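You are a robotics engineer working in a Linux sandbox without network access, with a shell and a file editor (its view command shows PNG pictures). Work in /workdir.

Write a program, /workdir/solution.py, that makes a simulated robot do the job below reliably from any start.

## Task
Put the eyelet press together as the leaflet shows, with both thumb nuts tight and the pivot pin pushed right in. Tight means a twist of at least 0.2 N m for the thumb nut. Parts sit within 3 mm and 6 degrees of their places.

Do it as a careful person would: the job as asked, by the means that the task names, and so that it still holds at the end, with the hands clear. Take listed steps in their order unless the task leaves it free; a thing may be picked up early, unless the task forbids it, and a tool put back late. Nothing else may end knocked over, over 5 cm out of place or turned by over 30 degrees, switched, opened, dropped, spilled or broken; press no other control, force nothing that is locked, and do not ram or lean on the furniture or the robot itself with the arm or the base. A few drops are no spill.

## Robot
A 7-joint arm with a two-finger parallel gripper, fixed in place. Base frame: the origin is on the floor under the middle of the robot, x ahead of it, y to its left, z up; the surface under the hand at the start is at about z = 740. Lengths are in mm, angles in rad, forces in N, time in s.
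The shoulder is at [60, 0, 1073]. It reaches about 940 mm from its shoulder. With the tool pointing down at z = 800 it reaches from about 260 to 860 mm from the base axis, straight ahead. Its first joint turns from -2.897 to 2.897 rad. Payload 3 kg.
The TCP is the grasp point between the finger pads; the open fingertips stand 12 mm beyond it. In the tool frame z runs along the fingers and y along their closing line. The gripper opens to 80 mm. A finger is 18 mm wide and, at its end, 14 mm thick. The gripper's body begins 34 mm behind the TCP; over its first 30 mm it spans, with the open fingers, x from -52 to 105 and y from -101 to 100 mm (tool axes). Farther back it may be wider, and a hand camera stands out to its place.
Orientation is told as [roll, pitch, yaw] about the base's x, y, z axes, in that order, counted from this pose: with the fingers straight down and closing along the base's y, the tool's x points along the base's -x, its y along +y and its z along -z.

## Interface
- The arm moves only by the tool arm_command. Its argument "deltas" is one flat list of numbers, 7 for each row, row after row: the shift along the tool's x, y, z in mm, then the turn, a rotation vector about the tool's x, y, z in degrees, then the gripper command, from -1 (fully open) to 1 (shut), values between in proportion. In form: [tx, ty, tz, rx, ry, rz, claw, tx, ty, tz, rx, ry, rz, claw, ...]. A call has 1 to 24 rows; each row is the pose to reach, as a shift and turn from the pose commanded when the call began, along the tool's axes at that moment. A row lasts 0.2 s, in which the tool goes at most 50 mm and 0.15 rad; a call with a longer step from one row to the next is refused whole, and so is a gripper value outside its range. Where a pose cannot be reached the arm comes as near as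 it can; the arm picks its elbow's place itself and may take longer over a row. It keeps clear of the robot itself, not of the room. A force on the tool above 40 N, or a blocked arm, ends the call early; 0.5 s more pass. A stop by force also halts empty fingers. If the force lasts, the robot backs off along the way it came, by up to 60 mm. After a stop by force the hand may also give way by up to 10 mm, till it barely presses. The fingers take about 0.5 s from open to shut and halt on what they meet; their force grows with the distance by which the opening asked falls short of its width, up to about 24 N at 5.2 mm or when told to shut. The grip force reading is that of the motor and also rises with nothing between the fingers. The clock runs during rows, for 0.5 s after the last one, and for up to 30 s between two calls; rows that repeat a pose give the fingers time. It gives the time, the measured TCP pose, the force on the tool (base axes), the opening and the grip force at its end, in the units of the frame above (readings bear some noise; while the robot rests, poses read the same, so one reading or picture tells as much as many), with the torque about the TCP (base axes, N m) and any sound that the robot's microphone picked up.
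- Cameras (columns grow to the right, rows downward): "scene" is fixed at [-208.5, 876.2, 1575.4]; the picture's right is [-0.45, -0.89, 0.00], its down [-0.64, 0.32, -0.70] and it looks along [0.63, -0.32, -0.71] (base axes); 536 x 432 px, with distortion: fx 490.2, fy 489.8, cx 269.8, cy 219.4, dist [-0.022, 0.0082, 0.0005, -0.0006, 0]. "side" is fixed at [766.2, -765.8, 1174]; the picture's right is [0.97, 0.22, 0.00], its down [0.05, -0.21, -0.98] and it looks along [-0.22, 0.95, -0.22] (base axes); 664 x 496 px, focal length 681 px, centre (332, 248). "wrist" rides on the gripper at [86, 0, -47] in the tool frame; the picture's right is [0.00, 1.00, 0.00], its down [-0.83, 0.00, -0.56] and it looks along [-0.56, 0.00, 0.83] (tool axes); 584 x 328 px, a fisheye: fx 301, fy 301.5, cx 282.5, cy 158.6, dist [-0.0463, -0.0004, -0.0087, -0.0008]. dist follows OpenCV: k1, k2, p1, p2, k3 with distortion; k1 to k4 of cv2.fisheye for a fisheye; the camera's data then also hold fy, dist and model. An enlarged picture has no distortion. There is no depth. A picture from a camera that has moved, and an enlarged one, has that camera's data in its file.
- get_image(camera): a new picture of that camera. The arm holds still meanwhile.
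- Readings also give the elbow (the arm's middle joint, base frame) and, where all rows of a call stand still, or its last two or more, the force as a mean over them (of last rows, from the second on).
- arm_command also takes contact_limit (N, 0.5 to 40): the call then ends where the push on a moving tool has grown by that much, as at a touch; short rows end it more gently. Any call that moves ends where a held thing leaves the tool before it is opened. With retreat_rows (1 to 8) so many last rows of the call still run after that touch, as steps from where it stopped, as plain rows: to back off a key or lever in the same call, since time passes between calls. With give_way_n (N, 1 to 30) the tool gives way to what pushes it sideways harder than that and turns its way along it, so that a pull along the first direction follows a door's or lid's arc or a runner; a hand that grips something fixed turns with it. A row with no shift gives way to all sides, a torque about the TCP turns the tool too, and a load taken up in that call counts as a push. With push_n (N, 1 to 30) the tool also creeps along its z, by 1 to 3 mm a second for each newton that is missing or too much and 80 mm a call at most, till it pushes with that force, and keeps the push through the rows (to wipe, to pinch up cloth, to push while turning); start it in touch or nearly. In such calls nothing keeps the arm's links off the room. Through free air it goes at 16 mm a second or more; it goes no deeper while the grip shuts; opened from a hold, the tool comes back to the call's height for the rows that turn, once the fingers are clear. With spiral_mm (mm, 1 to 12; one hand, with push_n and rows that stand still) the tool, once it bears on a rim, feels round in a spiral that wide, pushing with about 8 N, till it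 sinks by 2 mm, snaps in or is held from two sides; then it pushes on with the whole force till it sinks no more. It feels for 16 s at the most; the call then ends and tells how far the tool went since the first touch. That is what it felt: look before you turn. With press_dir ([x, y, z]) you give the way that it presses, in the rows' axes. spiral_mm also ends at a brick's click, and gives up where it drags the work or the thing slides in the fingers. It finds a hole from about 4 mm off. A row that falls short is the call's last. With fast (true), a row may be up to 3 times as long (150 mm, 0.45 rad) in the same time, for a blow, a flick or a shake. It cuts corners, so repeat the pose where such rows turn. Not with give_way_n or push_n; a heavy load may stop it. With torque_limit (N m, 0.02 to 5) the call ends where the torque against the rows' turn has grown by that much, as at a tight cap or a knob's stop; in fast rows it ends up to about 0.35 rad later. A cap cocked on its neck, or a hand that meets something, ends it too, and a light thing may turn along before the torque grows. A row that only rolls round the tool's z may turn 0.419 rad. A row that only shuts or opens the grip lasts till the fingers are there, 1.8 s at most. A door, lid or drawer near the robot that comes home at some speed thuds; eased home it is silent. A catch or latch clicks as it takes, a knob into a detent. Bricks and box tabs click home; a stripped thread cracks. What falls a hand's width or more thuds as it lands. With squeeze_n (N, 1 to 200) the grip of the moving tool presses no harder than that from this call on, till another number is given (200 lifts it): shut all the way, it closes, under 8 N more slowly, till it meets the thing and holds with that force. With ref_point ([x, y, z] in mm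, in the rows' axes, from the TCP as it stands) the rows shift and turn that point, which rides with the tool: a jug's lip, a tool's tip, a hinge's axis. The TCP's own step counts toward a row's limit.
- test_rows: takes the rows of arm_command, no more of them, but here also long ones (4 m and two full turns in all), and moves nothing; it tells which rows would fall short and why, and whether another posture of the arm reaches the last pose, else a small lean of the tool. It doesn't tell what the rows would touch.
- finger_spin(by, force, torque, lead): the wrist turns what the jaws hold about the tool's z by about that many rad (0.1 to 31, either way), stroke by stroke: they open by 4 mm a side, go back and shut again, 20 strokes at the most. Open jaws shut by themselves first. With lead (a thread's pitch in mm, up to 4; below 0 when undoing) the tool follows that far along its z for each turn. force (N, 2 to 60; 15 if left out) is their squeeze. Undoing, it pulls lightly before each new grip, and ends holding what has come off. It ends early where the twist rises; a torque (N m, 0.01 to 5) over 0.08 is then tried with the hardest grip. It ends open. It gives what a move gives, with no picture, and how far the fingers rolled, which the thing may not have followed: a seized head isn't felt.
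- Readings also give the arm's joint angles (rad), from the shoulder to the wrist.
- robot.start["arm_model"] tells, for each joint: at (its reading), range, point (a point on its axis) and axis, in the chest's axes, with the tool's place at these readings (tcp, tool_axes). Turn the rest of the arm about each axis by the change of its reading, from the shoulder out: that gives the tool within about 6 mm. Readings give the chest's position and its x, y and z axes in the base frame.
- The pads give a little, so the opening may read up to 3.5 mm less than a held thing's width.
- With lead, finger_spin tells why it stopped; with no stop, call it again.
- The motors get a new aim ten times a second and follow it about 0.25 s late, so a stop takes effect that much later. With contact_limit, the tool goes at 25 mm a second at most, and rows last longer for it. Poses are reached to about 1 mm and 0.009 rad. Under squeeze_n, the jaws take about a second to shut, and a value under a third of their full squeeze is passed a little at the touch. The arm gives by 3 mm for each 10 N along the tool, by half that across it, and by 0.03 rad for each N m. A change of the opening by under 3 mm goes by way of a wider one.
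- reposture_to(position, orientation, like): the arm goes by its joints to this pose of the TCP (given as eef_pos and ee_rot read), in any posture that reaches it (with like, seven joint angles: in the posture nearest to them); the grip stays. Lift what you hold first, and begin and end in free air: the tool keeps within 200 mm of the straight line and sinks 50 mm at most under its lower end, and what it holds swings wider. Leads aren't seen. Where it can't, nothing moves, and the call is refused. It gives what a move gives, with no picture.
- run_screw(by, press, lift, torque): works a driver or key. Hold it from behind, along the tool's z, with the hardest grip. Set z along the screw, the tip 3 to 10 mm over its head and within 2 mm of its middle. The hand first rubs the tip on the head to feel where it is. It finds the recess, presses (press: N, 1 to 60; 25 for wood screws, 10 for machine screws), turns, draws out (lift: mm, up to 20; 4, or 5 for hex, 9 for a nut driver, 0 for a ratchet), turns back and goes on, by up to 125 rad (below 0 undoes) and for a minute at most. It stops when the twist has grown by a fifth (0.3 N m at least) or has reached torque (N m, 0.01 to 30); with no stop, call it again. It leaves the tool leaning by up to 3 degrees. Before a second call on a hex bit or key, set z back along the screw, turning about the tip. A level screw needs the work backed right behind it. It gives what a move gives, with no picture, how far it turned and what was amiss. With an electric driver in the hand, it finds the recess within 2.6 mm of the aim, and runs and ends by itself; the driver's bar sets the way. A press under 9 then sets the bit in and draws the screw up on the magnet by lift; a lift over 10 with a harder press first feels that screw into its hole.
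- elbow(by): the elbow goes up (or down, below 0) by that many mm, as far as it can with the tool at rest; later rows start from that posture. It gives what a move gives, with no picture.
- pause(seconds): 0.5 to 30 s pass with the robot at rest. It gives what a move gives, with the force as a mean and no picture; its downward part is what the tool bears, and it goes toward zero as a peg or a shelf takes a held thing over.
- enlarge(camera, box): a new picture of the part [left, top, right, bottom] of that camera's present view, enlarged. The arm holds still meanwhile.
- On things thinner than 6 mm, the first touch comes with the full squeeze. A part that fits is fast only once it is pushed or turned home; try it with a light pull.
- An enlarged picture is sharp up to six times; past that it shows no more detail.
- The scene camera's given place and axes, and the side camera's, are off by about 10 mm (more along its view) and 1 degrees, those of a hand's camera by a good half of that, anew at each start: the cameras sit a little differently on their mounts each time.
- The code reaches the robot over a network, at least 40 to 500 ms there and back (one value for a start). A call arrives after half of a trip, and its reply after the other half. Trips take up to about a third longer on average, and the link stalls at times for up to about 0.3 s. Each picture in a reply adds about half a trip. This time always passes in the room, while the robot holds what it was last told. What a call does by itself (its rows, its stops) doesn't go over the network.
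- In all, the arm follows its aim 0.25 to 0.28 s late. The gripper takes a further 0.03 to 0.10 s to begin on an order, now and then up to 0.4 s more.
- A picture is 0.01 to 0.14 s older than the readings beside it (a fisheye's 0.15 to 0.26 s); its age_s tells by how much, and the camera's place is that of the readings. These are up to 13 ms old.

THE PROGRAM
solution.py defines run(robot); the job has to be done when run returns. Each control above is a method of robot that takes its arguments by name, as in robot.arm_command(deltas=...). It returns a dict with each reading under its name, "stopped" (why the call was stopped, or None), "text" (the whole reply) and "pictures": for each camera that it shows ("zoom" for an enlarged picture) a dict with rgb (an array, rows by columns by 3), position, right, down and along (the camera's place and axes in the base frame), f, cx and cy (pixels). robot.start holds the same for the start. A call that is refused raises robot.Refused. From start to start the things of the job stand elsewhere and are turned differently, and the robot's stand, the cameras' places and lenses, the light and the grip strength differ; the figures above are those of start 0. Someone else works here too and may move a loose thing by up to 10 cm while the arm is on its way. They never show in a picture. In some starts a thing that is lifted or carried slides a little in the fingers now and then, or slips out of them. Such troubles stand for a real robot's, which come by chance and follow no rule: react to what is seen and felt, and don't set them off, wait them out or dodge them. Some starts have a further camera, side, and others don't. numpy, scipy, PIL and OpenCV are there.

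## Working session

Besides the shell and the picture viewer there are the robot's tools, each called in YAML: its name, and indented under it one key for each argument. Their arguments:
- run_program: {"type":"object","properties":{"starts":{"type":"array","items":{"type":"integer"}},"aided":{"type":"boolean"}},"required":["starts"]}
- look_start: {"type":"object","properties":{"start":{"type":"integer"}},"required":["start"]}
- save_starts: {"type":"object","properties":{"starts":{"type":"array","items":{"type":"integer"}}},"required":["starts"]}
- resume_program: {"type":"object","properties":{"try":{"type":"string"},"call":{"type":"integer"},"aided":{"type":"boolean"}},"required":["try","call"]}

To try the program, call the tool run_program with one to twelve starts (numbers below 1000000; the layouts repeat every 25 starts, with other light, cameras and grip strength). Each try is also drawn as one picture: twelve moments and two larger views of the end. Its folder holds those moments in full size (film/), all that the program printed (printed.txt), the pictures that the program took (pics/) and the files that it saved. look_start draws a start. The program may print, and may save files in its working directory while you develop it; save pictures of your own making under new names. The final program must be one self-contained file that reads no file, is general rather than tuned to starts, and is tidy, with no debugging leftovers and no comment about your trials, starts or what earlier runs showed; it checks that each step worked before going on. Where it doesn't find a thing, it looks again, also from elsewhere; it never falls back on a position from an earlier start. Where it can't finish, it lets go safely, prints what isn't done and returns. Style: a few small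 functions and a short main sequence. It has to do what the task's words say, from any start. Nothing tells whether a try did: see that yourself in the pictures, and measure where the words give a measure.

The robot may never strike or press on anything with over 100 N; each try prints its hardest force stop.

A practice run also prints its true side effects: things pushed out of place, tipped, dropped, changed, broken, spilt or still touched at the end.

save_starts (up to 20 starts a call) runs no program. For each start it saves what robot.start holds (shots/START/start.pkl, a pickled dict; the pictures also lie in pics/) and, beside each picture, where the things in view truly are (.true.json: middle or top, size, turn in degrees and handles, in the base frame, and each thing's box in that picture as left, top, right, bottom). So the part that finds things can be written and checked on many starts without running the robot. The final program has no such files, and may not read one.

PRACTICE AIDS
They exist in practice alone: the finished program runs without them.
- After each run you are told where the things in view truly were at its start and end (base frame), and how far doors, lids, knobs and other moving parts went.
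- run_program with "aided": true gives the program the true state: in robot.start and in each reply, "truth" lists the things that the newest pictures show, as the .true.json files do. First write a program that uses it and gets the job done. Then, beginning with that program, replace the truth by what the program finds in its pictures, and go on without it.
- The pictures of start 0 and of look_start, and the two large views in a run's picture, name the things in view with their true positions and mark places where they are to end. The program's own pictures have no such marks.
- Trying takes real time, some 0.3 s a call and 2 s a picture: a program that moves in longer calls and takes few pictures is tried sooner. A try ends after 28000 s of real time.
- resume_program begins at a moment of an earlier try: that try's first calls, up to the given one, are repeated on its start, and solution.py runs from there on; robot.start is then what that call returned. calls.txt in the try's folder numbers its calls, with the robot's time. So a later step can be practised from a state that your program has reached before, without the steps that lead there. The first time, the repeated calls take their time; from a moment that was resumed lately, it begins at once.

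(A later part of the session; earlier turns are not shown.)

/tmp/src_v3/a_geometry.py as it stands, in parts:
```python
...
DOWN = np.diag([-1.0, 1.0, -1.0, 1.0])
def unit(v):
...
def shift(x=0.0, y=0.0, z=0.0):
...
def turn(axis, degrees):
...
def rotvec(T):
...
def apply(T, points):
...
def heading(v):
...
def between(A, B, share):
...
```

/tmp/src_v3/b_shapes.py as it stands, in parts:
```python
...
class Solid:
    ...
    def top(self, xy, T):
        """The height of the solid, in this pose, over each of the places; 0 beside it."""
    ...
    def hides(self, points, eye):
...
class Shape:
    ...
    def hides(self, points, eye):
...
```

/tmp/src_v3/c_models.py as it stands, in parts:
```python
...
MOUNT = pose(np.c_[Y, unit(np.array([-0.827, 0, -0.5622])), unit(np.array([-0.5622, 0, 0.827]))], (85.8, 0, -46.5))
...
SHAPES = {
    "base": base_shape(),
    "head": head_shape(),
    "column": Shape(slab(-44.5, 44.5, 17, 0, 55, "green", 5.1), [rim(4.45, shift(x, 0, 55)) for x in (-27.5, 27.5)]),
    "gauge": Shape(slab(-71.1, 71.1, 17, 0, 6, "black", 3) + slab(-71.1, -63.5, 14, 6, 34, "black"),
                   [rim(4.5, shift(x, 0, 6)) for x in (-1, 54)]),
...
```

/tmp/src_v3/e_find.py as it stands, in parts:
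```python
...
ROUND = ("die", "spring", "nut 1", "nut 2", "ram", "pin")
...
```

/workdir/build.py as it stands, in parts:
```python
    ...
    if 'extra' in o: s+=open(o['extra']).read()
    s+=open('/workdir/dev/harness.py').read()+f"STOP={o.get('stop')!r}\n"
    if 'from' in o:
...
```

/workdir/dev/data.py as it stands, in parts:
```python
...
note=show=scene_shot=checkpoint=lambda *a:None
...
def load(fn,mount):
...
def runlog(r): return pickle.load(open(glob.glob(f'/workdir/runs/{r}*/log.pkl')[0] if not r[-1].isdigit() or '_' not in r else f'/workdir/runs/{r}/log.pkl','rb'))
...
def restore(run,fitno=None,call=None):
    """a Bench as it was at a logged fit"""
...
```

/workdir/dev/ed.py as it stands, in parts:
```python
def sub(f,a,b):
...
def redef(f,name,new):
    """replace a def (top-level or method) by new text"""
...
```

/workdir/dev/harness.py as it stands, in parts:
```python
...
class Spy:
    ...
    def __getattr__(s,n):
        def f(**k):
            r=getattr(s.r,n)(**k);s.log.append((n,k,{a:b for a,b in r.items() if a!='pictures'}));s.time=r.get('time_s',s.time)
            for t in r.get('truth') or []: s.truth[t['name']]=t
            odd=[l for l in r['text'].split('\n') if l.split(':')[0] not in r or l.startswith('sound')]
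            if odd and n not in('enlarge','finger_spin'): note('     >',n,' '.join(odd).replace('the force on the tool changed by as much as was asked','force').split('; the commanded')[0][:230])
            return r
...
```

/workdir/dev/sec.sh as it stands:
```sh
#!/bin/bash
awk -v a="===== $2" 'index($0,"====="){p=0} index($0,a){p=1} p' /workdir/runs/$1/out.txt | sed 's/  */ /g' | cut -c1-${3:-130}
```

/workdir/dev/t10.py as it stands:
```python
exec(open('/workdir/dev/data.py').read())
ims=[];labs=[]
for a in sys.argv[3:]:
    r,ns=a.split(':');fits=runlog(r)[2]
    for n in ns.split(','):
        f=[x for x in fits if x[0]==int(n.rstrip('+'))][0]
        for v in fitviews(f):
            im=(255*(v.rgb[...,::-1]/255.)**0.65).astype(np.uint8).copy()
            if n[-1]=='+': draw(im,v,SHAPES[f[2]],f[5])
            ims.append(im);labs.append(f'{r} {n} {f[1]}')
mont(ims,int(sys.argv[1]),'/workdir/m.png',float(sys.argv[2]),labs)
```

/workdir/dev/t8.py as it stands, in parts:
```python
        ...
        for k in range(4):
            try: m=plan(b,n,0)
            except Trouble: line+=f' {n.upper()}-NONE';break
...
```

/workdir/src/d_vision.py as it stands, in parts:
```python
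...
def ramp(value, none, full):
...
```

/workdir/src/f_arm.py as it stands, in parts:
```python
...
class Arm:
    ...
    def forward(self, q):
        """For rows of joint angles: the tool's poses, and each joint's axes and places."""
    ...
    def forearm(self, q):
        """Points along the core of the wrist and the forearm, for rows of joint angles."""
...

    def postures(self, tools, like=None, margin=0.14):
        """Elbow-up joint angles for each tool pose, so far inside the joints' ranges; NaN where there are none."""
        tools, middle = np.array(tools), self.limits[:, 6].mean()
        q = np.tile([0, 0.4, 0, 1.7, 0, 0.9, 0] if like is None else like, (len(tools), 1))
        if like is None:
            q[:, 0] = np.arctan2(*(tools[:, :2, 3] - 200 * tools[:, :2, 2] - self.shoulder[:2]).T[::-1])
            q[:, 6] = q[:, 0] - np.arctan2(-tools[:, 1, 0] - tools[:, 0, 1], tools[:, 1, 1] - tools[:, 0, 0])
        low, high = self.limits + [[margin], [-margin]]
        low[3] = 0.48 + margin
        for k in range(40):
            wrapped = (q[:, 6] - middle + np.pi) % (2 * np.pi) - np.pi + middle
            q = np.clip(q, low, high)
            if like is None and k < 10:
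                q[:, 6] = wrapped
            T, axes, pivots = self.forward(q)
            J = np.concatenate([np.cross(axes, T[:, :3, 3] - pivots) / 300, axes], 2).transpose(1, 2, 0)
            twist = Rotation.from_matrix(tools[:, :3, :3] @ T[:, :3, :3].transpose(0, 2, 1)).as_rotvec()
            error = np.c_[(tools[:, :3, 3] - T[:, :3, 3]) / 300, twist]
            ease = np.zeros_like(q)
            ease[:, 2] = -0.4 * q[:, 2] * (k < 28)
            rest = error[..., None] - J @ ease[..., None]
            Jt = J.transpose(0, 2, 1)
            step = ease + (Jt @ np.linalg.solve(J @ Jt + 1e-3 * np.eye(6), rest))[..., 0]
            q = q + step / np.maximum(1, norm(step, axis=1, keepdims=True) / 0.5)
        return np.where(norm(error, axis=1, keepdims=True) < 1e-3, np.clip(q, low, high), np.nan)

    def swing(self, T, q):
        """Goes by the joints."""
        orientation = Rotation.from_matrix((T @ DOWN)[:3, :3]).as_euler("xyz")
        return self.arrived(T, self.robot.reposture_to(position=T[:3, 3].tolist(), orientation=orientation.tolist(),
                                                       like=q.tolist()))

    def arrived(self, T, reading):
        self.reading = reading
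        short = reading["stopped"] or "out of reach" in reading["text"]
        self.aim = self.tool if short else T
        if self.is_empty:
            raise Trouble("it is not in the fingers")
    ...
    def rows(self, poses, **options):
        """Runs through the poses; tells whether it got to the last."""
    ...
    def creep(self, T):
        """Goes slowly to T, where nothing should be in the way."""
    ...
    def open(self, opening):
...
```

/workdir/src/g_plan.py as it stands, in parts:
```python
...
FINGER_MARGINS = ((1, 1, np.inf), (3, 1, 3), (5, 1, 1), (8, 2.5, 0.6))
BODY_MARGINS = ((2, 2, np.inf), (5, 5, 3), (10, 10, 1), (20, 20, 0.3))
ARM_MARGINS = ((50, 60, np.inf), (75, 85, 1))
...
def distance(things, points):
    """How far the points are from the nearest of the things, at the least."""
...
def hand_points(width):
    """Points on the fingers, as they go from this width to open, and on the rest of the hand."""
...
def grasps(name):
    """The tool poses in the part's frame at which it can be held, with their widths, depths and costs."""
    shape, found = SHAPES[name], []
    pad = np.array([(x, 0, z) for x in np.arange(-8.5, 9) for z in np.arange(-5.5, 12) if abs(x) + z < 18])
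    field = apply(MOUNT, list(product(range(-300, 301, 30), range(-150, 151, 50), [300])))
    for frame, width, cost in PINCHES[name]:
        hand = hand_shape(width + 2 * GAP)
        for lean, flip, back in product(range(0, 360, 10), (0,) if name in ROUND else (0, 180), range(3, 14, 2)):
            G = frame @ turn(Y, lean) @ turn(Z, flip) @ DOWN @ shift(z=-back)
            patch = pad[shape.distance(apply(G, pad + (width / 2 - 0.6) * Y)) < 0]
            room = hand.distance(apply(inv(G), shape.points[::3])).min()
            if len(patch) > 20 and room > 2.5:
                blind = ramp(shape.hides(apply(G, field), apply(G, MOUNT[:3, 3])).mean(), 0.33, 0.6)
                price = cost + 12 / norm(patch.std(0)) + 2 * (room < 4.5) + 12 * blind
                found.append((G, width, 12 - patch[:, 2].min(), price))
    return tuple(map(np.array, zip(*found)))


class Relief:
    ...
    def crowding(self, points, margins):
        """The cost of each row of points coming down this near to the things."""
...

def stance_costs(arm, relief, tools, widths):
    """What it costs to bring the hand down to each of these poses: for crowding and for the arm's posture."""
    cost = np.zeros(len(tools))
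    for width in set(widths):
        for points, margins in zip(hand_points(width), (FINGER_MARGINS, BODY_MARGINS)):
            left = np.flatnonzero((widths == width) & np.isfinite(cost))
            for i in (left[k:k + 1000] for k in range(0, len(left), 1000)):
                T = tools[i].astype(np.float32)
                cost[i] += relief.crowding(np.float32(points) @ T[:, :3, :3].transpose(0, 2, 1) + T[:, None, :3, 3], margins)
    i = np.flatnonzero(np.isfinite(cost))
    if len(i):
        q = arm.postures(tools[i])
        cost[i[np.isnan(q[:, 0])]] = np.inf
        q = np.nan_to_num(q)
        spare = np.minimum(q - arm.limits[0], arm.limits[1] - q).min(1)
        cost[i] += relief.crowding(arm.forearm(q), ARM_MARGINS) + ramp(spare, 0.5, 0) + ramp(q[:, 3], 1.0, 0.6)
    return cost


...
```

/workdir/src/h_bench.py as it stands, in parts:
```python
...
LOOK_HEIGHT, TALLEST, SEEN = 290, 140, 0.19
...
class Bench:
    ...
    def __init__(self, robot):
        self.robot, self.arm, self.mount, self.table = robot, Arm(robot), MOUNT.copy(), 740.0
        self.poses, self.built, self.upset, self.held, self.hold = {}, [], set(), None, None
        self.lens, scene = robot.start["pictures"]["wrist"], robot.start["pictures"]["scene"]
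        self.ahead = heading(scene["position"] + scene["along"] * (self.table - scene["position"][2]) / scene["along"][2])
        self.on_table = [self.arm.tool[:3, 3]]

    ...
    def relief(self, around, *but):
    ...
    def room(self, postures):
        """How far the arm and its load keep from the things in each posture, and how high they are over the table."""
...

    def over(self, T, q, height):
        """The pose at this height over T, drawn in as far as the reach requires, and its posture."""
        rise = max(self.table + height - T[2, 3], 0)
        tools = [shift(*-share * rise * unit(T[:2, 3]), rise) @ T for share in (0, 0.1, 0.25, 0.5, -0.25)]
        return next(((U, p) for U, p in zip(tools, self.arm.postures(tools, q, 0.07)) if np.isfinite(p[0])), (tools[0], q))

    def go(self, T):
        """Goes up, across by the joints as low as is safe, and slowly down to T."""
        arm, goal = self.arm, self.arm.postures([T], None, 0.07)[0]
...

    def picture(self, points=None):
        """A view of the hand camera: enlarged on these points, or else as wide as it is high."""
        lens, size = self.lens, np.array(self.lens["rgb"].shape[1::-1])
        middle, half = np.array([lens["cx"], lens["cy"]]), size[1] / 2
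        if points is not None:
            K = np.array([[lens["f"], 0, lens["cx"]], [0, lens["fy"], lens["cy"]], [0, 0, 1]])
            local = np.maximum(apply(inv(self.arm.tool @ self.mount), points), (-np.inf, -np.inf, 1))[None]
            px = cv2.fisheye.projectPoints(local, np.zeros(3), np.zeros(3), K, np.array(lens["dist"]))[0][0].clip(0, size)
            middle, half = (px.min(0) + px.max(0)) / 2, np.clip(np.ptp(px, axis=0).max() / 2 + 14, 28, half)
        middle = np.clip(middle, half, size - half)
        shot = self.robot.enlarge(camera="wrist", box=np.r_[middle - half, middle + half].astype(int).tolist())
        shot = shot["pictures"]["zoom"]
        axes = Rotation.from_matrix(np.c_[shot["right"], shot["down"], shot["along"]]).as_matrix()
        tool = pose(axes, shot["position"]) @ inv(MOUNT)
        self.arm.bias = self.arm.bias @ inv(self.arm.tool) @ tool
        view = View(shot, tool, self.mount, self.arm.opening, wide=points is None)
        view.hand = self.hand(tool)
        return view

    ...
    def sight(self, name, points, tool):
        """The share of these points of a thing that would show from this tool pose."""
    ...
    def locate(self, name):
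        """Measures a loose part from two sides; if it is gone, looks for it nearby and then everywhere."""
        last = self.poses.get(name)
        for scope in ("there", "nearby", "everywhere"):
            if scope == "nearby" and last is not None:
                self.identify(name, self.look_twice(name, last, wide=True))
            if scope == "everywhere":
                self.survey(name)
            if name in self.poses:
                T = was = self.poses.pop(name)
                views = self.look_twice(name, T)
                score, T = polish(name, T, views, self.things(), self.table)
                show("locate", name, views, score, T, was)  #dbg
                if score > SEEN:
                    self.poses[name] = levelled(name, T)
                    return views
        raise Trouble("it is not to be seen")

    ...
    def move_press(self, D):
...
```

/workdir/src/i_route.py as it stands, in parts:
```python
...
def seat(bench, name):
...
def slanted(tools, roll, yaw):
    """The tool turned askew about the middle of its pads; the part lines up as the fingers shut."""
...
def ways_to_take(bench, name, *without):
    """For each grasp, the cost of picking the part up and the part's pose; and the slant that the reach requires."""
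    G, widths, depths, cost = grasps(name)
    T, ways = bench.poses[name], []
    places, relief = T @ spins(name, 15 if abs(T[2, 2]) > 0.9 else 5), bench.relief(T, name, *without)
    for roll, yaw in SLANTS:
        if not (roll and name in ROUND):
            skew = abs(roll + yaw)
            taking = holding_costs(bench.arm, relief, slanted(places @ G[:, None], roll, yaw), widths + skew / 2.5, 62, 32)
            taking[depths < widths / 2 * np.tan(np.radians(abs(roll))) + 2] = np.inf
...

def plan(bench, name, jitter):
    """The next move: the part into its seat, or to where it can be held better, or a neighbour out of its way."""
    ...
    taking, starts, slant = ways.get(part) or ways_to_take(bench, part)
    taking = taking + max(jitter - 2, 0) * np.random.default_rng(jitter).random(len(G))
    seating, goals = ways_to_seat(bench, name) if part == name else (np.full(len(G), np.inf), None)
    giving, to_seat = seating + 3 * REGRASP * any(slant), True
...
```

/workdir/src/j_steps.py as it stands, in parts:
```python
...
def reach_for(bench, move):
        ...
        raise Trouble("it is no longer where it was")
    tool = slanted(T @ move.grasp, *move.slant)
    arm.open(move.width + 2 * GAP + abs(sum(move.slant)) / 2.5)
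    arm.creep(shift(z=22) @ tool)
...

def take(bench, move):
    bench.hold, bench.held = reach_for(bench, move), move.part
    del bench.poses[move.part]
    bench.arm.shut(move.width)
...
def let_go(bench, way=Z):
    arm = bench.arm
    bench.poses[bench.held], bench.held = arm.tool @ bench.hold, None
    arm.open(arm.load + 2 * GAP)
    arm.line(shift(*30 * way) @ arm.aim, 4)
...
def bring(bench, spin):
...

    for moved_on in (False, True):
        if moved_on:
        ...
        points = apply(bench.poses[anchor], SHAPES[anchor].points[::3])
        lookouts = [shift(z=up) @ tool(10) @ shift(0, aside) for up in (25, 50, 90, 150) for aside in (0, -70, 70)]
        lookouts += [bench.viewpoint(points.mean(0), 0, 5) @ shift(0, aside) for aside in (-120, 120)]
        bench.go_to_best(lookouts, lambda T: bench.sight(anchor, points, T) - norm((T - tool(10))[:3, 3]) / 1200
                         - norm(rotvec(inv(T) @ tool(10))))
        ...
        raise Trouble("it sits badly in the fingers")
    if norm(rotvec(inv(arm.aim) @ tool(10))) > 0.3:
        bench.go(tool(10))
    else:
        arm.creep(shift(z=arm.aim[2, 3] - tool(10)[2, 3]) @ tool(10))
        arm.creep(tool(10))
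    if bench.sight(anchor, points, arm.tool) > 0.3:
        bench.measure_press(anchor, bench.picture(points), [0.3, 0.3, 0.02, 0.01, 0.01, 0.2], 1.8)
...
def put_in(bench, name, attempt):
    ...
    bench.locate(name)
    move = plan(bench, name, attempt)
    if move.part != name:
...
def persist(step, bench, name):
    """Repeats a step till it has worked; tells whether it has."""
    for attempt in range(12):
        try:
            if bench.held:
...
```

```bash
cd /workdir && export OMP_NUM_THREADS=1; python - <<'E'
exec(open('dev/data.py').read())
st,log,fits,states=runlog('018_start45')
print(st['arm_model']['range'])
for i in (180,181,184): print(log[i][0],log[i][2]['joint angles'],log[i][1].get('like'))
print(log[184][2]['text'][-700:])
b=restore('018_start31',74,584)
m=plan(b,'pin',0);T=m.start@m.grasp
for z in (0,20,40,60,75,100,150): print(z,b.arm.postures([shift(z=z)@T]),b.arm.postures([shift(z=z)@T],None,0.07))
print(T)
E
python dev/t10.py 4 0.5 018_start30:37+,40+,31+,84+
```

```text
[[-2.86234, 2.86234], [-1.72788, 1.72788], [-2.86234, 2.86234], [0.10472, 3.03687], [-2.86234, 2.86234], [-0.57596, 3.12414], [-3.64774, 2.07694]]
arm_command [1.127, 0.253, -0.003, 2.059, 0.23, 0.775, 1.803] None
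reposture_to [0.799, 0.777, 0.066, 0.888, -0.127, 1.634, -0.489] [0.834985648350941, 0.767577744169429, -2.579416000153209e-08, 0.9042360734373874, -0.08694744017911196, 1.6222115877106198, -0.5079028744380187]
arm_command [0.784, 1.019, 0.04, 0.457, -0.129, 1.81, -0.564] None
time_s: 426.3
eef_pos: [597.1, 515.9, 1068.9]
ee_rot: [-0.004, 0.174, 1.349]
wrist_force: [-0.6, 0.8, -4.7]
wrist_torque: [0.07, 0.02, 0.0]
grip_width: 25.8
finger_force: 22.5
joint angles: [0.784, 1.019, 0.04, 0.457, -0.129, 1.81, -0.564]
elbow: [278.7, 221.3, 1168.2]
out of reach, approached as far as the arm can: row 11 (row 11: the arm is stretched; short by 5.0 mm and 0.0 rad)
joints allow a turn about the tool's z of: [2.618, -3.142]
chest position: [0.1, 0.3, 1073.2]
chest axes: [[1.0, 0.0, -0.0001], [0.0, 1.0, -0.0001], [0.0001, 0.0001, 1.0]]
0 [[ 0.22  0.84  0.22  1.84 -0.08  0.16 -3.51]] [[ 0.25  0.83  0.19  1.84  0.01  0.16 -3.58]]
20 [[ 0.21  0.79  0.23  1.86 -0.08  0.18 -3.51]] [[ 0.25  0.78  0.2   1.86  0.02  0.18 -3.58]]
40 [[nan nan nan nan nan nan nan]] [[nan nan nan nan nan nan nan]]
60 [[nan nan nan nan nan nan nan]] [[nan nan nan nan nan nan nan]]
75 [[nan nan nan nan nan nan nan]] [[nan nan nan nan nan nan nan]]
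100 [[nan nan nan nan nan nan nan]] [[nan nan nan nan nan nan nan]]
150 [[nan nan nan nan nan nan nan]] [[nan nan nan nan nan nan nan]]
[[  0.66   0.71   0.25 681.02]
 [  0.66  -0.71   0.25 299.28]
 [  0.35   0.    -0.94 761.29]
 [  0.     0.     0.     1.  ]]
```

View /workdir/m.png

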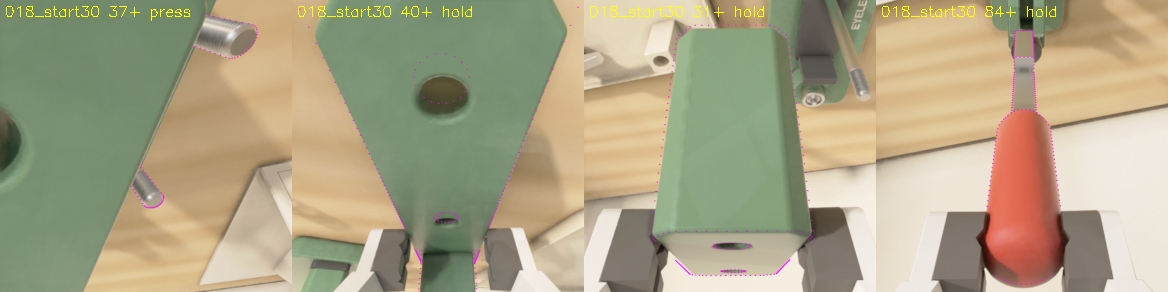

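```bash
cd /workdir && export OMP_NUM_THREADS=1; for r in 42 46; do bash dev/sec.sh 018_start$r ram 120 | grep -B3 -A1 "no way"; done; bash dev/sec.sh 018_start45 pin 120 | grep -B3 -A1 "no way";  python - <<'E'
exec(open('dev/data.py').read())
for r,c in (('41',88),('42',556),('45',641),('46',518),('46',552)):
    st,log,fits,states=runlog('018_start'+r)
    for i in range(c-2,min(c+2,len(log))): print(r,i+1,log[i][0],log[i][2].get('eef_pos'),log[i][2].get('ee_rot'),log[i][2].get('joint angles'))
b=restore('018_start41',17,88)
b.arm.aim=b.arm.tool;T=b.poses.pop('lever');b.poses['lever']=T
b.on_table += [p for name, T in b.poses.items() for p in apply(T, SHAPES[name].corners[::3])]
m=plan(b,'die',1);print(m.part,m.goal@m.grasp)
q=b.arm.postures([shift(z=25)@m.goal@m.grasp],None,.07);print(q)
U=b.arm.forward(np.linspace(b.arm.joints,q[0],9))[0];print(U[:,:3,3])
E
```

```text
550 1180s [68] last ram score 0.47 moved [ 0.62 -0.73 0.36] [0.56 0.31 0.06]
553 1189s down [-0.6 0.1 0.24]
555 1193s lifted 26 24.7 27.9
556 1196s TROUBLE ram it found no way there; nothing moved
561 1210s [69] hold ram score 0.46 moved [-0.31 0. -0.5 ] [-0.01 -0.01 0.02]
508 1197s [64] last ram score 0.46 moved [ 0.68 -0.6 -0.63] [ 0.73 1.1 -0.09]
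514 1210s down [ 0.05 -0.65 -0.55]
516 1215s lifted 26 24.5 34.5
518 1221s TROUBLE ram it found no way there; nothing moved
523 1238s [65] hold ram score 0.42 moved [ 0.16 0.38 -0.08] [-0.26 0.02 0.55]
--
541 1282s [67] last ram score 0.47 moved [ 0.92 0.28 -0.26] [-0.13 -0.11 -0.01]
548 1296s down [-0.58 -0.37 -0.08]
550 1301s lifted 26 24.2 34.9
552 1306s TROUBLE ram it found no way there; nothing moved
556 1321s [68] hold ram score 0.45 moved [0.15 0.5 0.11] [-0.33 0. 0.71]
634 1386s [83] last pin score 0.53 moved [-0.56 -0.57 -0.04] [-0.12 0.13 -0.08]
638 1396s down [ 0.35 -0.4 -0.15]
640 1400s lifted 16 14.7 22.8
641 1406s TROUBLE pin it found no way there; nothing moved
646 1424s [84] hold pin score 0.33 moved [-0.05 0.17 -0.03] [-0.18 -0. 0.35]
41 87 arm_command [834.5, 349.4, 899.5] [-0.098, 0.366, 2.834] [0.438, 1.066, 0.021, 0.939, -0.265, 0.815, -2.255]
41 88 arm_command [833.8, 350.3, 1019.2] [-0.096, 0.366, 2.836] [0.433, 0.96, 0.049, 0.831, -0.255, 1.03, -2.302]
42 555 arm_command [615.0, 548.5, 799.5] [0.003, -0.225, -0.826] [0.838, 1.148, -0.024, 0.951, -0.232, 1.07, 1.768]
42 556 arm_command [614.2, 548.6, 989.5] [-0.002, -0.218, -0.825] [0.845, 0.927, -0.023, 0.862, -0.204, 1.377, 1.696]
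42 557 reposture_to [467.5, 569.1, 970.1] [-0.006, -0.239, -0.3] [0.993, 0.531, 0.005, 1.602, -0.284, 0.967, 1.456]
42 558 reposture_to [282.2, 492.3, 929.4] [0.0, -0.224, 0.253] [1.148, 0.14, 0.019, 2.334, -0.344, 0.559, 1.196]
45 640 arm_command [786.3, 261.9, 800.7] [-0.002, 0.701, -2.354] [0.276, 0.932, 0.145, 1.503, 1.192, 0.192, 1.55]
45 641 arm_command [786.3, 261.8, 1168.8] [-0.002, 0.701, -2.354] [1.131, 0.67, -1.154, 1.471, 1.229, 0.979, 2.066]
45 642 reposture_to [607.1, 283.6, 968.0] [-0.07, 0.063, -0.297] [0.979, 0.415, -0.555, 1.831, 0.236, 1.061, 0.62]
45 643 reposture_to [463.3, 314.6, 959.0] [-0.004, 0.698, 2.14] [0.876, 0.171, -0.012, 2.19, -0.74, 1.143, -0.831]
46 517 arm_command [561.8, 270.1, 930.6] [-0.005, 0.763, -0.766] [0.272, 0.457, 0.026, 1.845, 0.656, 1.335, 0.74]
46 518 reposture_to [487.7, 421.0, 985.1] [0.799, -0.115, 0.185] [0.578, 0.164, 0.11, 2.21, 1.251, 0.654, -0.555]
46 519 reposture_to [537.1, 323.8, 965.9] [0.606, 0.234, 0.445] [0.363, 0.335, 0.068, 1.925, 0.627, 1.201, -0.272]
46 520 reposture_to [566.0, 90.9, 959.8] [0.002, 0.751, 0.164] [0.169, 0.501, 0.005, 1.646, 0.007, 1.747, 0.01]
46 551 arm_command [565.7, 91.2, 958.3] [-0.005, 0.75, 0.171] [0.155, 0.501, 0.028, 1.649, -0.009, 1.742, 0.014]
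46 552 reposture_to [491.9, 413.6, 997.5] [0.613, -0.363, 0.799] [0.571, 0.185, 0.058, 2.114, 0.932, 0.859, -0.927]
46 553 reposture_to [566.8, 91.0, 929.4] [-0.007, 0.75, 0.155] [0.176, 0.539, -0.002, 1.665, 0.009, 1.686, 0.014]
46 554 arm_command [566.2, 91.4, 835.6] [-0.005, 0.75, 0.155] [0.175, 0.688, 0.0, 1.682, 0.009, 1.52, 0.014]
lever [[ -0.06   0.99  -0.12 530.65]
 [  0.93   0.1    0.35 217.81]
 [  0.36  -0.09  -0.93 856.21]
 [  0.     0.     0.     1.  ]]
[[0.36 0.24 0.   2.31 0.63 0.68 1.33]]
[[ 833.77  349.9  1017.8 ]
 [ 809.5   346.98  998.2 ]
 [ 780.87  339.49  979.78]
 [ 748.27  327.76  962.35]
 [ 711.97  312.15  945.64]
 [ 672.1   292.99  929.39]
 [ 628.67  270.63  913.35]
 [ 581.58  245.44  897.32]
 [ 530.65  217.81  881.21]]
```

```bash
cd /workdir && export OMP_NUM_THREADS=1; bash dev/sec.sh 018_start45 pin 150 | head -4; python - <<'E'
exec(open('dev/data.py').read())
mx=[]
for f in glob.glob('runs/018*/log.pkl'):
    st,log,fits,states=pickle.load(open(f,'rb'));q=np.array(st['joint angles'])
    for n,k,r in log:
        if 'joint angles' in r:
            p=np.array(r['joint angles'])
            if n=='reposture_to': mx.append((abs(p-q)[6],np.abs(p-k['like']).max(),abs(p[2])))
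            q=p
mx=np.array(mx);print(np.sort(mx,0)[-12:].T,len(mx))
b=restore('018_start45',82,632)
m=plan(b,'pin',0);T=seat(b,'pin')@m.goal@shift(z=40)@m.grasp
q=b.arm.postures([T]);print(T,q)
for h in range(190,431,30): 
    U,p=b.over(T,q[0],h);print(U[:3,3],p)
E
```

```text
626 1361s ===== pin real 1862
630 1370s [82] locate pin score 0.56 moved [-0.68 0.43 0.62] [-0.78 0.58 -0.13]
630 1370s plan pin seat cost 4.29 2.41 2.57 slant (0, 0) at [-9.96 0. 16.36] z [ 0.77 0. -0.64] x [-0.64 0. -0.77]
634 1386s [83] last pin score 0.53 moved [-0.56 -0.57 -0.04] [-0.12 0.13 -0.08]
[[4.23 4.24 4.25 4.3  4.32 4.35 4.43 4.46 4.46 4.65 4.9  5.1 ]
 [0.23 0.24 0.24 0.24 0.25 0.25 0.29 0.3  0.32 0.39 0.43 4.81]
 [0.24 0.25 0.25 0.28 0.29 0.3  0.32 0.38 0.43 0.56 0.85 1.72]] 1204
[[  0.78  -0.23   0.58 564.28]
 [ -0.02  -0.94  -0.34 541.92]
 [  0.62   0.26  -0.74 888.32]
 [  0.     0.     0.     1.  ]] [[ 0.97  0.82 -0.    1.39 -0.87  1.07 -1.54]]
[564.28 541.92 929.2 ] [ 0.97  0.76  0.    1.4  -0.85  1.11 -1.59]
[564.28 541.92 959.2 ] [ 0.97  0.71  0.    1.39 -0.83  1.14 -1.62]
[564.28 541.92 989.2 ] [ 0.98  0.68  0.    1.38 -0.82  1.18 -1.66]
[ 564.28  541.92 1019.2 ] [ 0.98  0.65  0.    1.36 -0.8   1.22 -1.7 ]
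[ 564.28  541.92 1049.2 ] [ 0.98  0.62  0.    1.33 -0.79  1.26 -1.74]
[ 564.28  541.92 1079.2 ] [ 0.99  0.6   0.    1.29 -0.77  1.3  -1.78]
[ 564.28  541.92 1109.2 ] [ 0.99  0.59  0.    1.24 -0.76  1.35 -1.82]
[ 564.28  541.92 1139.2 ] [ 1.    0.59  0.    1.18 -0.75  1.4  -1.86]
[ 564.28  541.92 1169.2 ] [ 1.    0.59  0.    1.1  -0.74  1.46 -1.91]
```

```bash
cd /workdir && export OMP_NUM_THREADS=1; python - <<'E'
exec(open('dev/data.py').read())
for f in glob.glob('runs/01[78]*/log.pkl'):
    st,log,fits,states=pickle.load(open(f,'rb'));q=np.array(st['joint angles'])
    for i,(n,k,r) in enumerate(log):
        if 'joint angles' in r:
            p=np.array(r['joint angles'])
            if n=='reposture_to' and np.abs(p-k['like']).max()>0.29: print(f[5:-8],i+1,q,np.array(k['like']),p,r['eef_pos'])
            q=p
E
```

```text
018_start29 600 [-0.76  0.22  0.35  1.92 -0.11  0.84 -3.51] [ 0.36 -0.01  0.    2.18 -0.63  1.08 -2.49] [ 0.06 -0.01  0.3   2.18 -0.62  1.08 -2.5 ] [579.0, 107.1, 1050.4]
018_start42 45 [ 1.18  0.04 -0.17  1.9   0.04  1.58  0.07] [ 0.49 -0.02  0.    1.97  0.02  1.57  0.04] [ 0.88 -0.03 -0.38  1.98  0.01  1.57  0.05] [469.8, 222.8, 1099.2]
018_start33 29 [ 0.12  0.   -0.05  2.18 -0.1   0.97 -1.45] [ 0.77 -0.02  0.    2.2   0.1   0.99  1.19] [ 0.45 -0.03  0.32  2.21  0.11  0.99  1.19] [425.5, 367.9, 1029.3]
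018_start33 194 [ 0.03 -0.01 -0.29  2.18  0.09  1.    1.11] [-0.56  0.   -0.    2.17 -0.1   1.   -1.18] [-0.13 -0.   -0.43  2.18 -0.1   0.99 -1.18] [500.6, -289.0, 1029.4]
017_start12 988 [-0.43  0.13  0.09  2.02 -0.17  0.77 -3.39] [ 0.35 -0.01  0.    2.18 -0.63  1.1  -2.47] [-0.03 -0.01  0.37  2.18 -0.63  1.09 -2.48] [578.8, 98.1, 1049.2]
018_start38 718 [0.38 0.52 0.07 1.59 0.43 0.82 0.41] [0.46 0.65 0.06 1.91 0.97 0.13 1.91] [-0.78  1.04  1.72  1.74 -1.14  1.09 -2.9 ] [679.7, 297.3, 1169.2]
017_start3 73 [-0.02 -0.07 -0.15  2.26 -0.11  0.99 -1.13] [0.88 0.01 0.   2.16 0.1  1.   1.21] [0.47 0.01 0.41 2.17 0.1  0.99 1.22] [387.0, 418.6, 1029.4]
```

```bash
cd /workdir && export OMP_NUM_THREADS=1; python - <<'E'
exec(open('dev/ed.py').read())
redef('f_','postures','''
    def postures(self, tools, like=None, margin=0.14):
        """Elbow-up joint angles for each tool pose, so far inside the joints' ranges; NaN where there are none."""
        tools, middle = np.array(tools), self.limits[:, 6].mean()
        q = np.zeros((len(tools), 7)) + ([0, 0.4, 0, 1.7, 0, 0.9, 0] if like is None else like)
        if like is None:
            q[:, 0] = np.arctan2(*(tools[:, :2, 3] - 200 * tools[:, :2, 2] - self.shoulder[:2]).T[::-1])
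            q[:, 6] = q[:, 0] - np.arctan2(-tools[:, 1, 0] - tools[:, 0, 1], tools[:, 1, 1] - tools[:, 0, 0])
        low, high = self.limits + [[margin], [-margin]]
        low[3] = 0.48 + margin
        for k in range(40):
            wish, q = q, np.clip(q, low, high)
            if like is None and k < 10:
                q[:, 6] = wish[:, 6] = (wish[:, 6] - middle + np.pi) % (2 * np.pi) - np.pi + middle
            T, axes, pivots = self.forward(q)
            J = np.concatenate([np.cross(axes, T[:, :3, 3] - pivots) / 300, axes], 2).transpose(1, 2, 0)
            J *= (q == wish)[:, None]
            twist = Rotation.from_matrix(tools[:, :3, :3] @ T[:, :3, :3].transpose(0, 2, 1)).as_rotvec()
            error = np.c_[(tools[:, :3, 3] - T[:, :3, 3]) / 300, twist]
            ease = np.zeros_like(q)
            ease[:, 2] = -0.4 * q[:, 2] * (k < 28)
            rest = error[..., None] - J @ ease[..., None]
            Jt = J.transpose(0, 2, 1)
            step = ease + (Jt @ np.linalg.solve(J @ Jt + 1e-3 * np.eye(6), rest))[..., 0]
            q = q + step / np.maximum(1, norm(step, axis=1, keepdims=True) / 0.5)
        q[(norm(error, axis=1) > 1e-3) | (np.abs(q[:, 2] * np.sin(q[:, 1])) > 0.8 - 4 * margin)] = np.nan
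        return q
''')
redef('f_','swing','''
    def swing(self, T, q):
        """Goes by the joints; where the robot finds no way for that, it is led along the same path."""
        orientation = Rotation.from_matrix((T @ DOWN)[:3, :3]).as_euler("xyz")
        try:
            reading = self.robot.reposture_to(position=T[:3, 3].tolist(), orientation=orientation.tolist(), like=q.tolist())
        except self.robot.Refused:
            path = np.linspace(self.joints, q, int(np.abs(q - self.joints) @ (25, 25, 25, 20, 10, 10, 10)) + 3)
            return self.rows([*self.forward(path)[0][1:-1], T])
        return self.arrived(T, reading)
''')
sub('g_','''    field = apply(MOUNT, list(product(range(-300, 301, 30), range(-150, 151, 50), [300])))
''','')
sub('g_','blind = ramp(shape.hides(apply(G, field), apply(G, MOUNT[:3, 3])).mean(), 0.33, 0.6)','blind = ramp(shape.distance(apply(G, MOUNT[None, :3, 3]))[0], 29, 14)')
redef('g_','stance_costs','''
def posture_costs(arm, q):
    """The cost of coming near a joint's end, of a stretched arm or wrist, and of an elbow swung aside."""
    spare = np.minimum(q - arm.limits[0], arm.limits[1] - q).min(1)
    cost = ramp(spare, 0.5, 0) + ramp(q[:, 3], 1.0, 0.6) + 2 * ramp(q[:, 5], 0.4, 0) + 20 * np.abs(q[:, 2] * np.sin(q[:, 1]))
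    return np.nan_to_num(cost, nan=np.inf)


def stance_costs(arm, relief, tools, widths):
    """What it costs to bring the hand down to each of these poses: for crowding and for the arm's posture."""
    cost = np.zeros(len(tools))
    for width in set(widths):
        for points, margins in zip(hand_points(width), (FINGER_MARGINS, BODY_MARGINS)):
            left = np.flatnonzero((widths == width) & np.isfinite(cost))
            for i in (left[k:k + 1000] for k in range(0, len(left), 1000)):
                T = tools[i].astype(np.float32)
                cost[i] += relief.crowding(np.float32(points) @ T[:, :3, :3].transpose(0, 2, 1) + T[:, None, :3, 3], margins)
    i = np.flatnonzero(np.isfinite(cost))
    if len(i):
        q, raised = arm.postures(tools[i]), tools[i]
        raised[:, 2, 3] = np.maximum(raised[:, 2, 3], relief.heights.min() + 220)
        cost[i] += np.maximum(posture_costs(arm, q), posture_costs(arm, arm.postures(raised, np.nan_to_num(q))))
        cost[i] += relief.crowding(arm.forearm(np.nan_to_num(q)), ARM_MARGINS)
    return cost
''')
redef('g_','holding_costs','''
def holding_costs(bench, relief, tools, widths, most_lean=62, most_roll=22):
    """The cost of each tool pose in a table that has a row for each width; what was tried before costs more."""
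    lean, roll = np.degrees(np.arccos(np.clip(-tools[..., 2, 2], -1, 1))), np.degrees(np.abs(tools[..., 2, 1]))
    i = np.nonzero((lean < most_lean) & (roll < most_roll))
    stale = sum(2.5 * ramp(norm((tools[i] - T) * (1, 1, 1, 0.01), axis=(1, 2)), 0.6, 0.15) for T in bench.tried)
    cost = np.full(lean.shape, np.inf)
    cost[i] = (lean[i] / 35) ** 2 + stance_costs(bench.arm, relief, tools[i], widths[i[0]]) + stale
    return cost
''')
s=open('src/i_route.py').read().replace('holding_costs(bench.arm,','holding_costs(bench,').replace('def plan(bench, name, jitter)','def plan(bench, name)').replace('    taking = taking + max(jitter - 2, 0) * np.random.default_rng(jitter).random(len(G))\n','');open('src/i_route.py','w').write(s)
s=open('src/j_steps.py').read().replace('plan(bench, name, attempt)','plan(bench, name)');open('src/j_steps.py','w').write(s)
sub('h_','self.on_table = [self.arm.tool[:3, 3]]','self.on_table, self.tried = [self.arm.tool[:3, 3]], []')
redef('h_','over','''
    def over(self, T, q, height):
        """The pose at this height over T, drawn in or lowered as far as the reach requires, and its posture."""
        rise = max(self.table + height - T[2, 3], 0)
        tools = [shift(*-inward * up * rise * unit(T[:2, 3]), up * rise) @ T
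                 for up, inward in product((1, 0.8, 0.6, 0.4), (0, 0.1, 0.25, 0.5, -0.25))]
        return next(((U, p) for U, p in zip(tools, self.arm.postures(tools, q, 0.07)) if np.isfinite(p[0])), (T, q))
''')
sub('h_','''        if score > SEEN:
            self.move_press(T @ inv(was))
        return score > SEEN''','''        if score > 0.7 * SEEN:
            self.move_press(T @ inv(was))
        return score > 0.7 * SEEN''')
sub('h_','''    def picture(self''','''    def approach(self, T):
        """Creeps straight to T where that way is free, and else goes over the top."""
        postures = self.arm.postures([between(self.arm.aim, T, share) for share in np.linspace(0, 1, 15)], None, 0.07)
        gaps = self.room(np.nan_to_num(postures))[0]
        if np.abs(np.diff([self.arm.joints, *postures], axis=0)[:, 3:]).max() < 0.15 and gaps.min() > min(gaps[-1], 10) - 1:
            self.arm.creep(T)
        else:
            self.go(T)

    def picture(self''')
sub('j_','''    if norm(rotvec(inv(arm.aim) @ tool(10))) > 0.3:
        bench.go(tool(10))
    else:
        arm.creep(shift(z=arm.aim[2, 3] - tool(10)[2, 3]) @ tool(10))
        arm.creep(tool(10))
''','''    bench.approach(shift(z=25) @ tool(10))
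    arm.creep(tool(10))
''')
sub('j_','for aside in (0, -70, 70)]','for aside in (0, -70, 70, -140, 140)]')
sub('j_','lambda T: bench.sight(anchor, points, T) - norm','lambda T: min(bench.sight(anchor, points, T), 0.75) - norm')
sub('j_','''    for moved_on in (False, True):''','''    bench.tried.append(tool(0))
    for moved_on in (False, True):''')
sub('j_','''    tool = slanted(T @ move.grasp, *move.slant)
''','''    spin = heading(move.start[:3, 0] @ T[:3, :3]) if name in ROUND else 0
    tool = slanted(T @ turn(Z, spin) @ move.grasp, *move.slant)
''')
sub('j_','''def take(bench, move):
''','''def take(bench, move):
    bench.tried.append(slanted(move.start @ move.grasp, *move.slant))
''')
sub('j_','''    arm = bench.arm
    bench.go(shift(z=25)''','''    arm = bench.arm
    bench.tried.append(place @ inv(bench.hold))
    bench.go(shift(z=25)''')
sub('j_','''    for attempt in range(12):
        try:''','''    bench.tried.clear()
    for attempt in range(12):
        try:''')
sub('/workdir/dev/t8.py','plan(b,n,0)','plan(b,n)')
sub('/workdir/dev/harness.py','''            r=getattr(s.r,n)(**k);s.log''','''            try: r=getattr(s.r,n)(**k)
            except s.Refused as e: note('     > REFUSED',n,e,k if n=='reposture_to' else '');s.log.append((n,k,{}));raise
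            s.log''')
E
python - <<'E'
exec(open('dev/data.py').read())
G,w,d,c=grasps('head')
for k in np.argsort(c)[:45]: print(G[k][:3,3],G[k][:3,0],round(c[k],2),SHAPES['head'].distance((G[k]@MOUNT)[None,:3,3]))
E
```

```text
[-7.  0. 14.] [1. 0. 0.] 1.68 [32.5]
[-5.44  0.    8.14] [-0.98 -0.   -0.17] 1.68 [52.56]
[-7.  0.  6.] [1. 0. 0.] 1.68 [40.5]
[-7.  0.  8.] [1. 0. 0.] 1.68 [38.5]
[-7.  0. 10.] [1. 0. 0.] 1.68 [36.5]
[-7.  0. 12.] [1. 0. 0.] 1.68 [34.5]
[-6.13  0.   12.08] [-0.98 -0.   -0.17] 1.68 [48.62]
[-5.78  0.   10.11] [-0.98 -0.   -0.17] 1.68 [50.59]
[-7.  0.  6.] [-1. -0. -0.] 1.68 [40.5]
[-7.87  0.   12.08] [ 0.98  0.   -0.17] 1.68 [48.62]
[-8.56  0.    8.14] [ 0.98  0.   -0.17] 1.68 [52.56]
[-8.22  0.   10.11] [ 0.98  0.   -0.17] 1.68 [50.59]
[-7.  0.  8.] [-1. -0. -0.] 1.68 [38.5]
[-7.  0. 10.] [-1. -0. -0.] 1.68 [36.5]
[-7.  0. 12.] [-1. -0. -0.] 1.68 [34.5]
[-7.  0. 14.] [-1. -0. -0.] 1.68 [32.5]
[-4.61  0.   10.42] [-0.94 -0.   -0.34] 1.68 [62.62]
[-8.71  0.   12.3 ] [ 0.94  0.   -0.34] 1.68 [60.74]
[-5.29  0.   12.3 ] [-0.94 -0.   -0.34] 1.68 [60.74]
[-3.92  0.    8.54] [-0.94 -0.   -0.34] 1.68 [64.5]
[-9.39  0.   10.42] [ 0.94  0.   -0.34] 1.68 [62.62]
[-10.08   0.     8.54] [ 0.94  0.   -0.34] 1.68 [64.5]
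[-7.52  0.   14.05] [ 0.98  0.   -0.17] 1.69 [46.65]
[-6.48  0.   14.05] [-0.98 -0.   -0.17] 1.69 [46.65]
[-5.97  0.   14.18] [-0.94 -0.   -0.34] 1.69 [58.86]
[-8.03  0.   14.18] [ 0.94  0.   -0.34] 1.69 [58.86]
[-5.09  0.    6.17] [-0.98 -0.   -0.17] 1.7 [54.53]
[-8.91  0.    6.17] [ 0.98  0.   -0.17] 1.7 [54.53]
[-3.24  0.    6.66] [-0.94 -0.   -0.34] 1.7 [66.38]
[-10.76   0.     6.66] [ 0.94  0.   -0.34] 1.7 [66.38]
[-0.5   0.    5.74] [-0.87 -0.   -0.5 ] 1.73 [77.43]
[-2.55  0.    4.78] [-0.94 -0.   -0.34] 1.74 [68.26]
[-11.45   0.     4.78] [ 0.94  0.   -0.34] 1.74 [68.26]
[-4.74  0.    4.2 ] [-0.98 -0.   -0.17] 1.76 [56.5]
[-9.26  0.    4.2 ] [ 0.98  0.   -0.17] 1.76 [56.5]
[-5.29  0.   21.7 ] [-0.94  0.    0.34] 1.76 [30.41]
[-4.5   0.   21.33] [-0.87  0.    0.5 ] 1.76 [32.5]
[-7.  0.  4.] [-1. -0. -0.] 1.78 [42.5]
[-7.  0.  4.] [1. 0. 0.] 1.78 [42.5]
[-3.5   0.   23.06] [-0.87  0.    0.5 ] 1.8 [34.23]
[-4.61  0.   23.58] [-0.94  0.    0.34] 1.84 [31.13]
[-2.5   0.   24.79] [-0.87  0.    0.5 ] 1.87 [35.96]
[-3.92  0.   25.46] [-0.94  0.    0.34] 1.96 [31.86]
[-1.5   0.   26.53] [-0.87  0.    0.5 ] 2.0 [37.7]
[-3.24  0.   27.34] [-0.94  0.    0.34] 2.08 [32.58]
```

```bash
cd /workdir && export OMP_NUM_THREADS=1; sed -i 's/> 0.8 - 4 \* margin)/> 0.45)/' src/f_arm.py; (python dev/t8.py "range(0,13)" > /tmp/p1.txt 2>&1 &  python dev/t8.py "range(13,25)" > /tmp/p2.txt 2>&1; wait); cat /tmp/p1.txt /tmp/p2.txt | sed 's/\[.*\]//'
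```

```text
0  lev>T(10,10) die(30,30) ram(46,40) 53
1  col>TS20,0(20,0) col(0,0) ram>T(3,3) ram(43,40) 63
2  gau>T(1,0) gau(0,0) ram>T(13,13) ram(53,30) pin>T(2,0) pin(30,52) 42
3  ram(35,50) pin(13,31) 23
4  ram(6,80) pin(12,31) 30
5  ram>T(5,7) ram(53,30) pin(22,48) 37
6  ram>T(15,13) ram(53,30) 34
7  ram(26,50) 23
8  gau>T(7,10) gau(0,0) ram>T(32,27) ram(43,40) 40
9  gau(39,30) ram>T(2,3) ram(53,30) pin(29,33) 33
10  ram(5,90) pin>T(1,0) pin(20,36) 31
11  ram(7,90) 25
12  ram(25,60) pin(14,31) 24
13  lev>T(10,10) spr>T(30,30) spr(10,10) ram>TS0,35(38,37) ram>T(14,13) ram(53,30) pin>T(12,10) pin(10,18) 103
14  gau>T(2,0) gau(0,0) ram(24,50) 27
15  gau(30,30) ram(17,90) 26
16  col(40,40) ram(9,90) 26
17  col>TS-10,0(31,30) col(0,0) ram(15,70) pin(12,31) 51
18  ram>T(10,7) ram(53,30) pin>T(6,10) pin(30,52) 40
19  gau(38,40) ram(43,40) pin(13,31) 23
20  col(40,40) ram>T(2,3) ram(53,30) lev(26,26) 40
21  gau>T(8,0) gau(0,0) ram(36,50) lev(26,26) 29
22  lev>T(10,10) ram>T(29,27) ram(23,60) pin(12,31) 50
23  gau(30,30) ram(51,30) pin(13,31) 24
24  ram(12,90) pin(10,31) 26
```

```bash
cd /workdir && python build.py dev
```

```text
1541 lines
```

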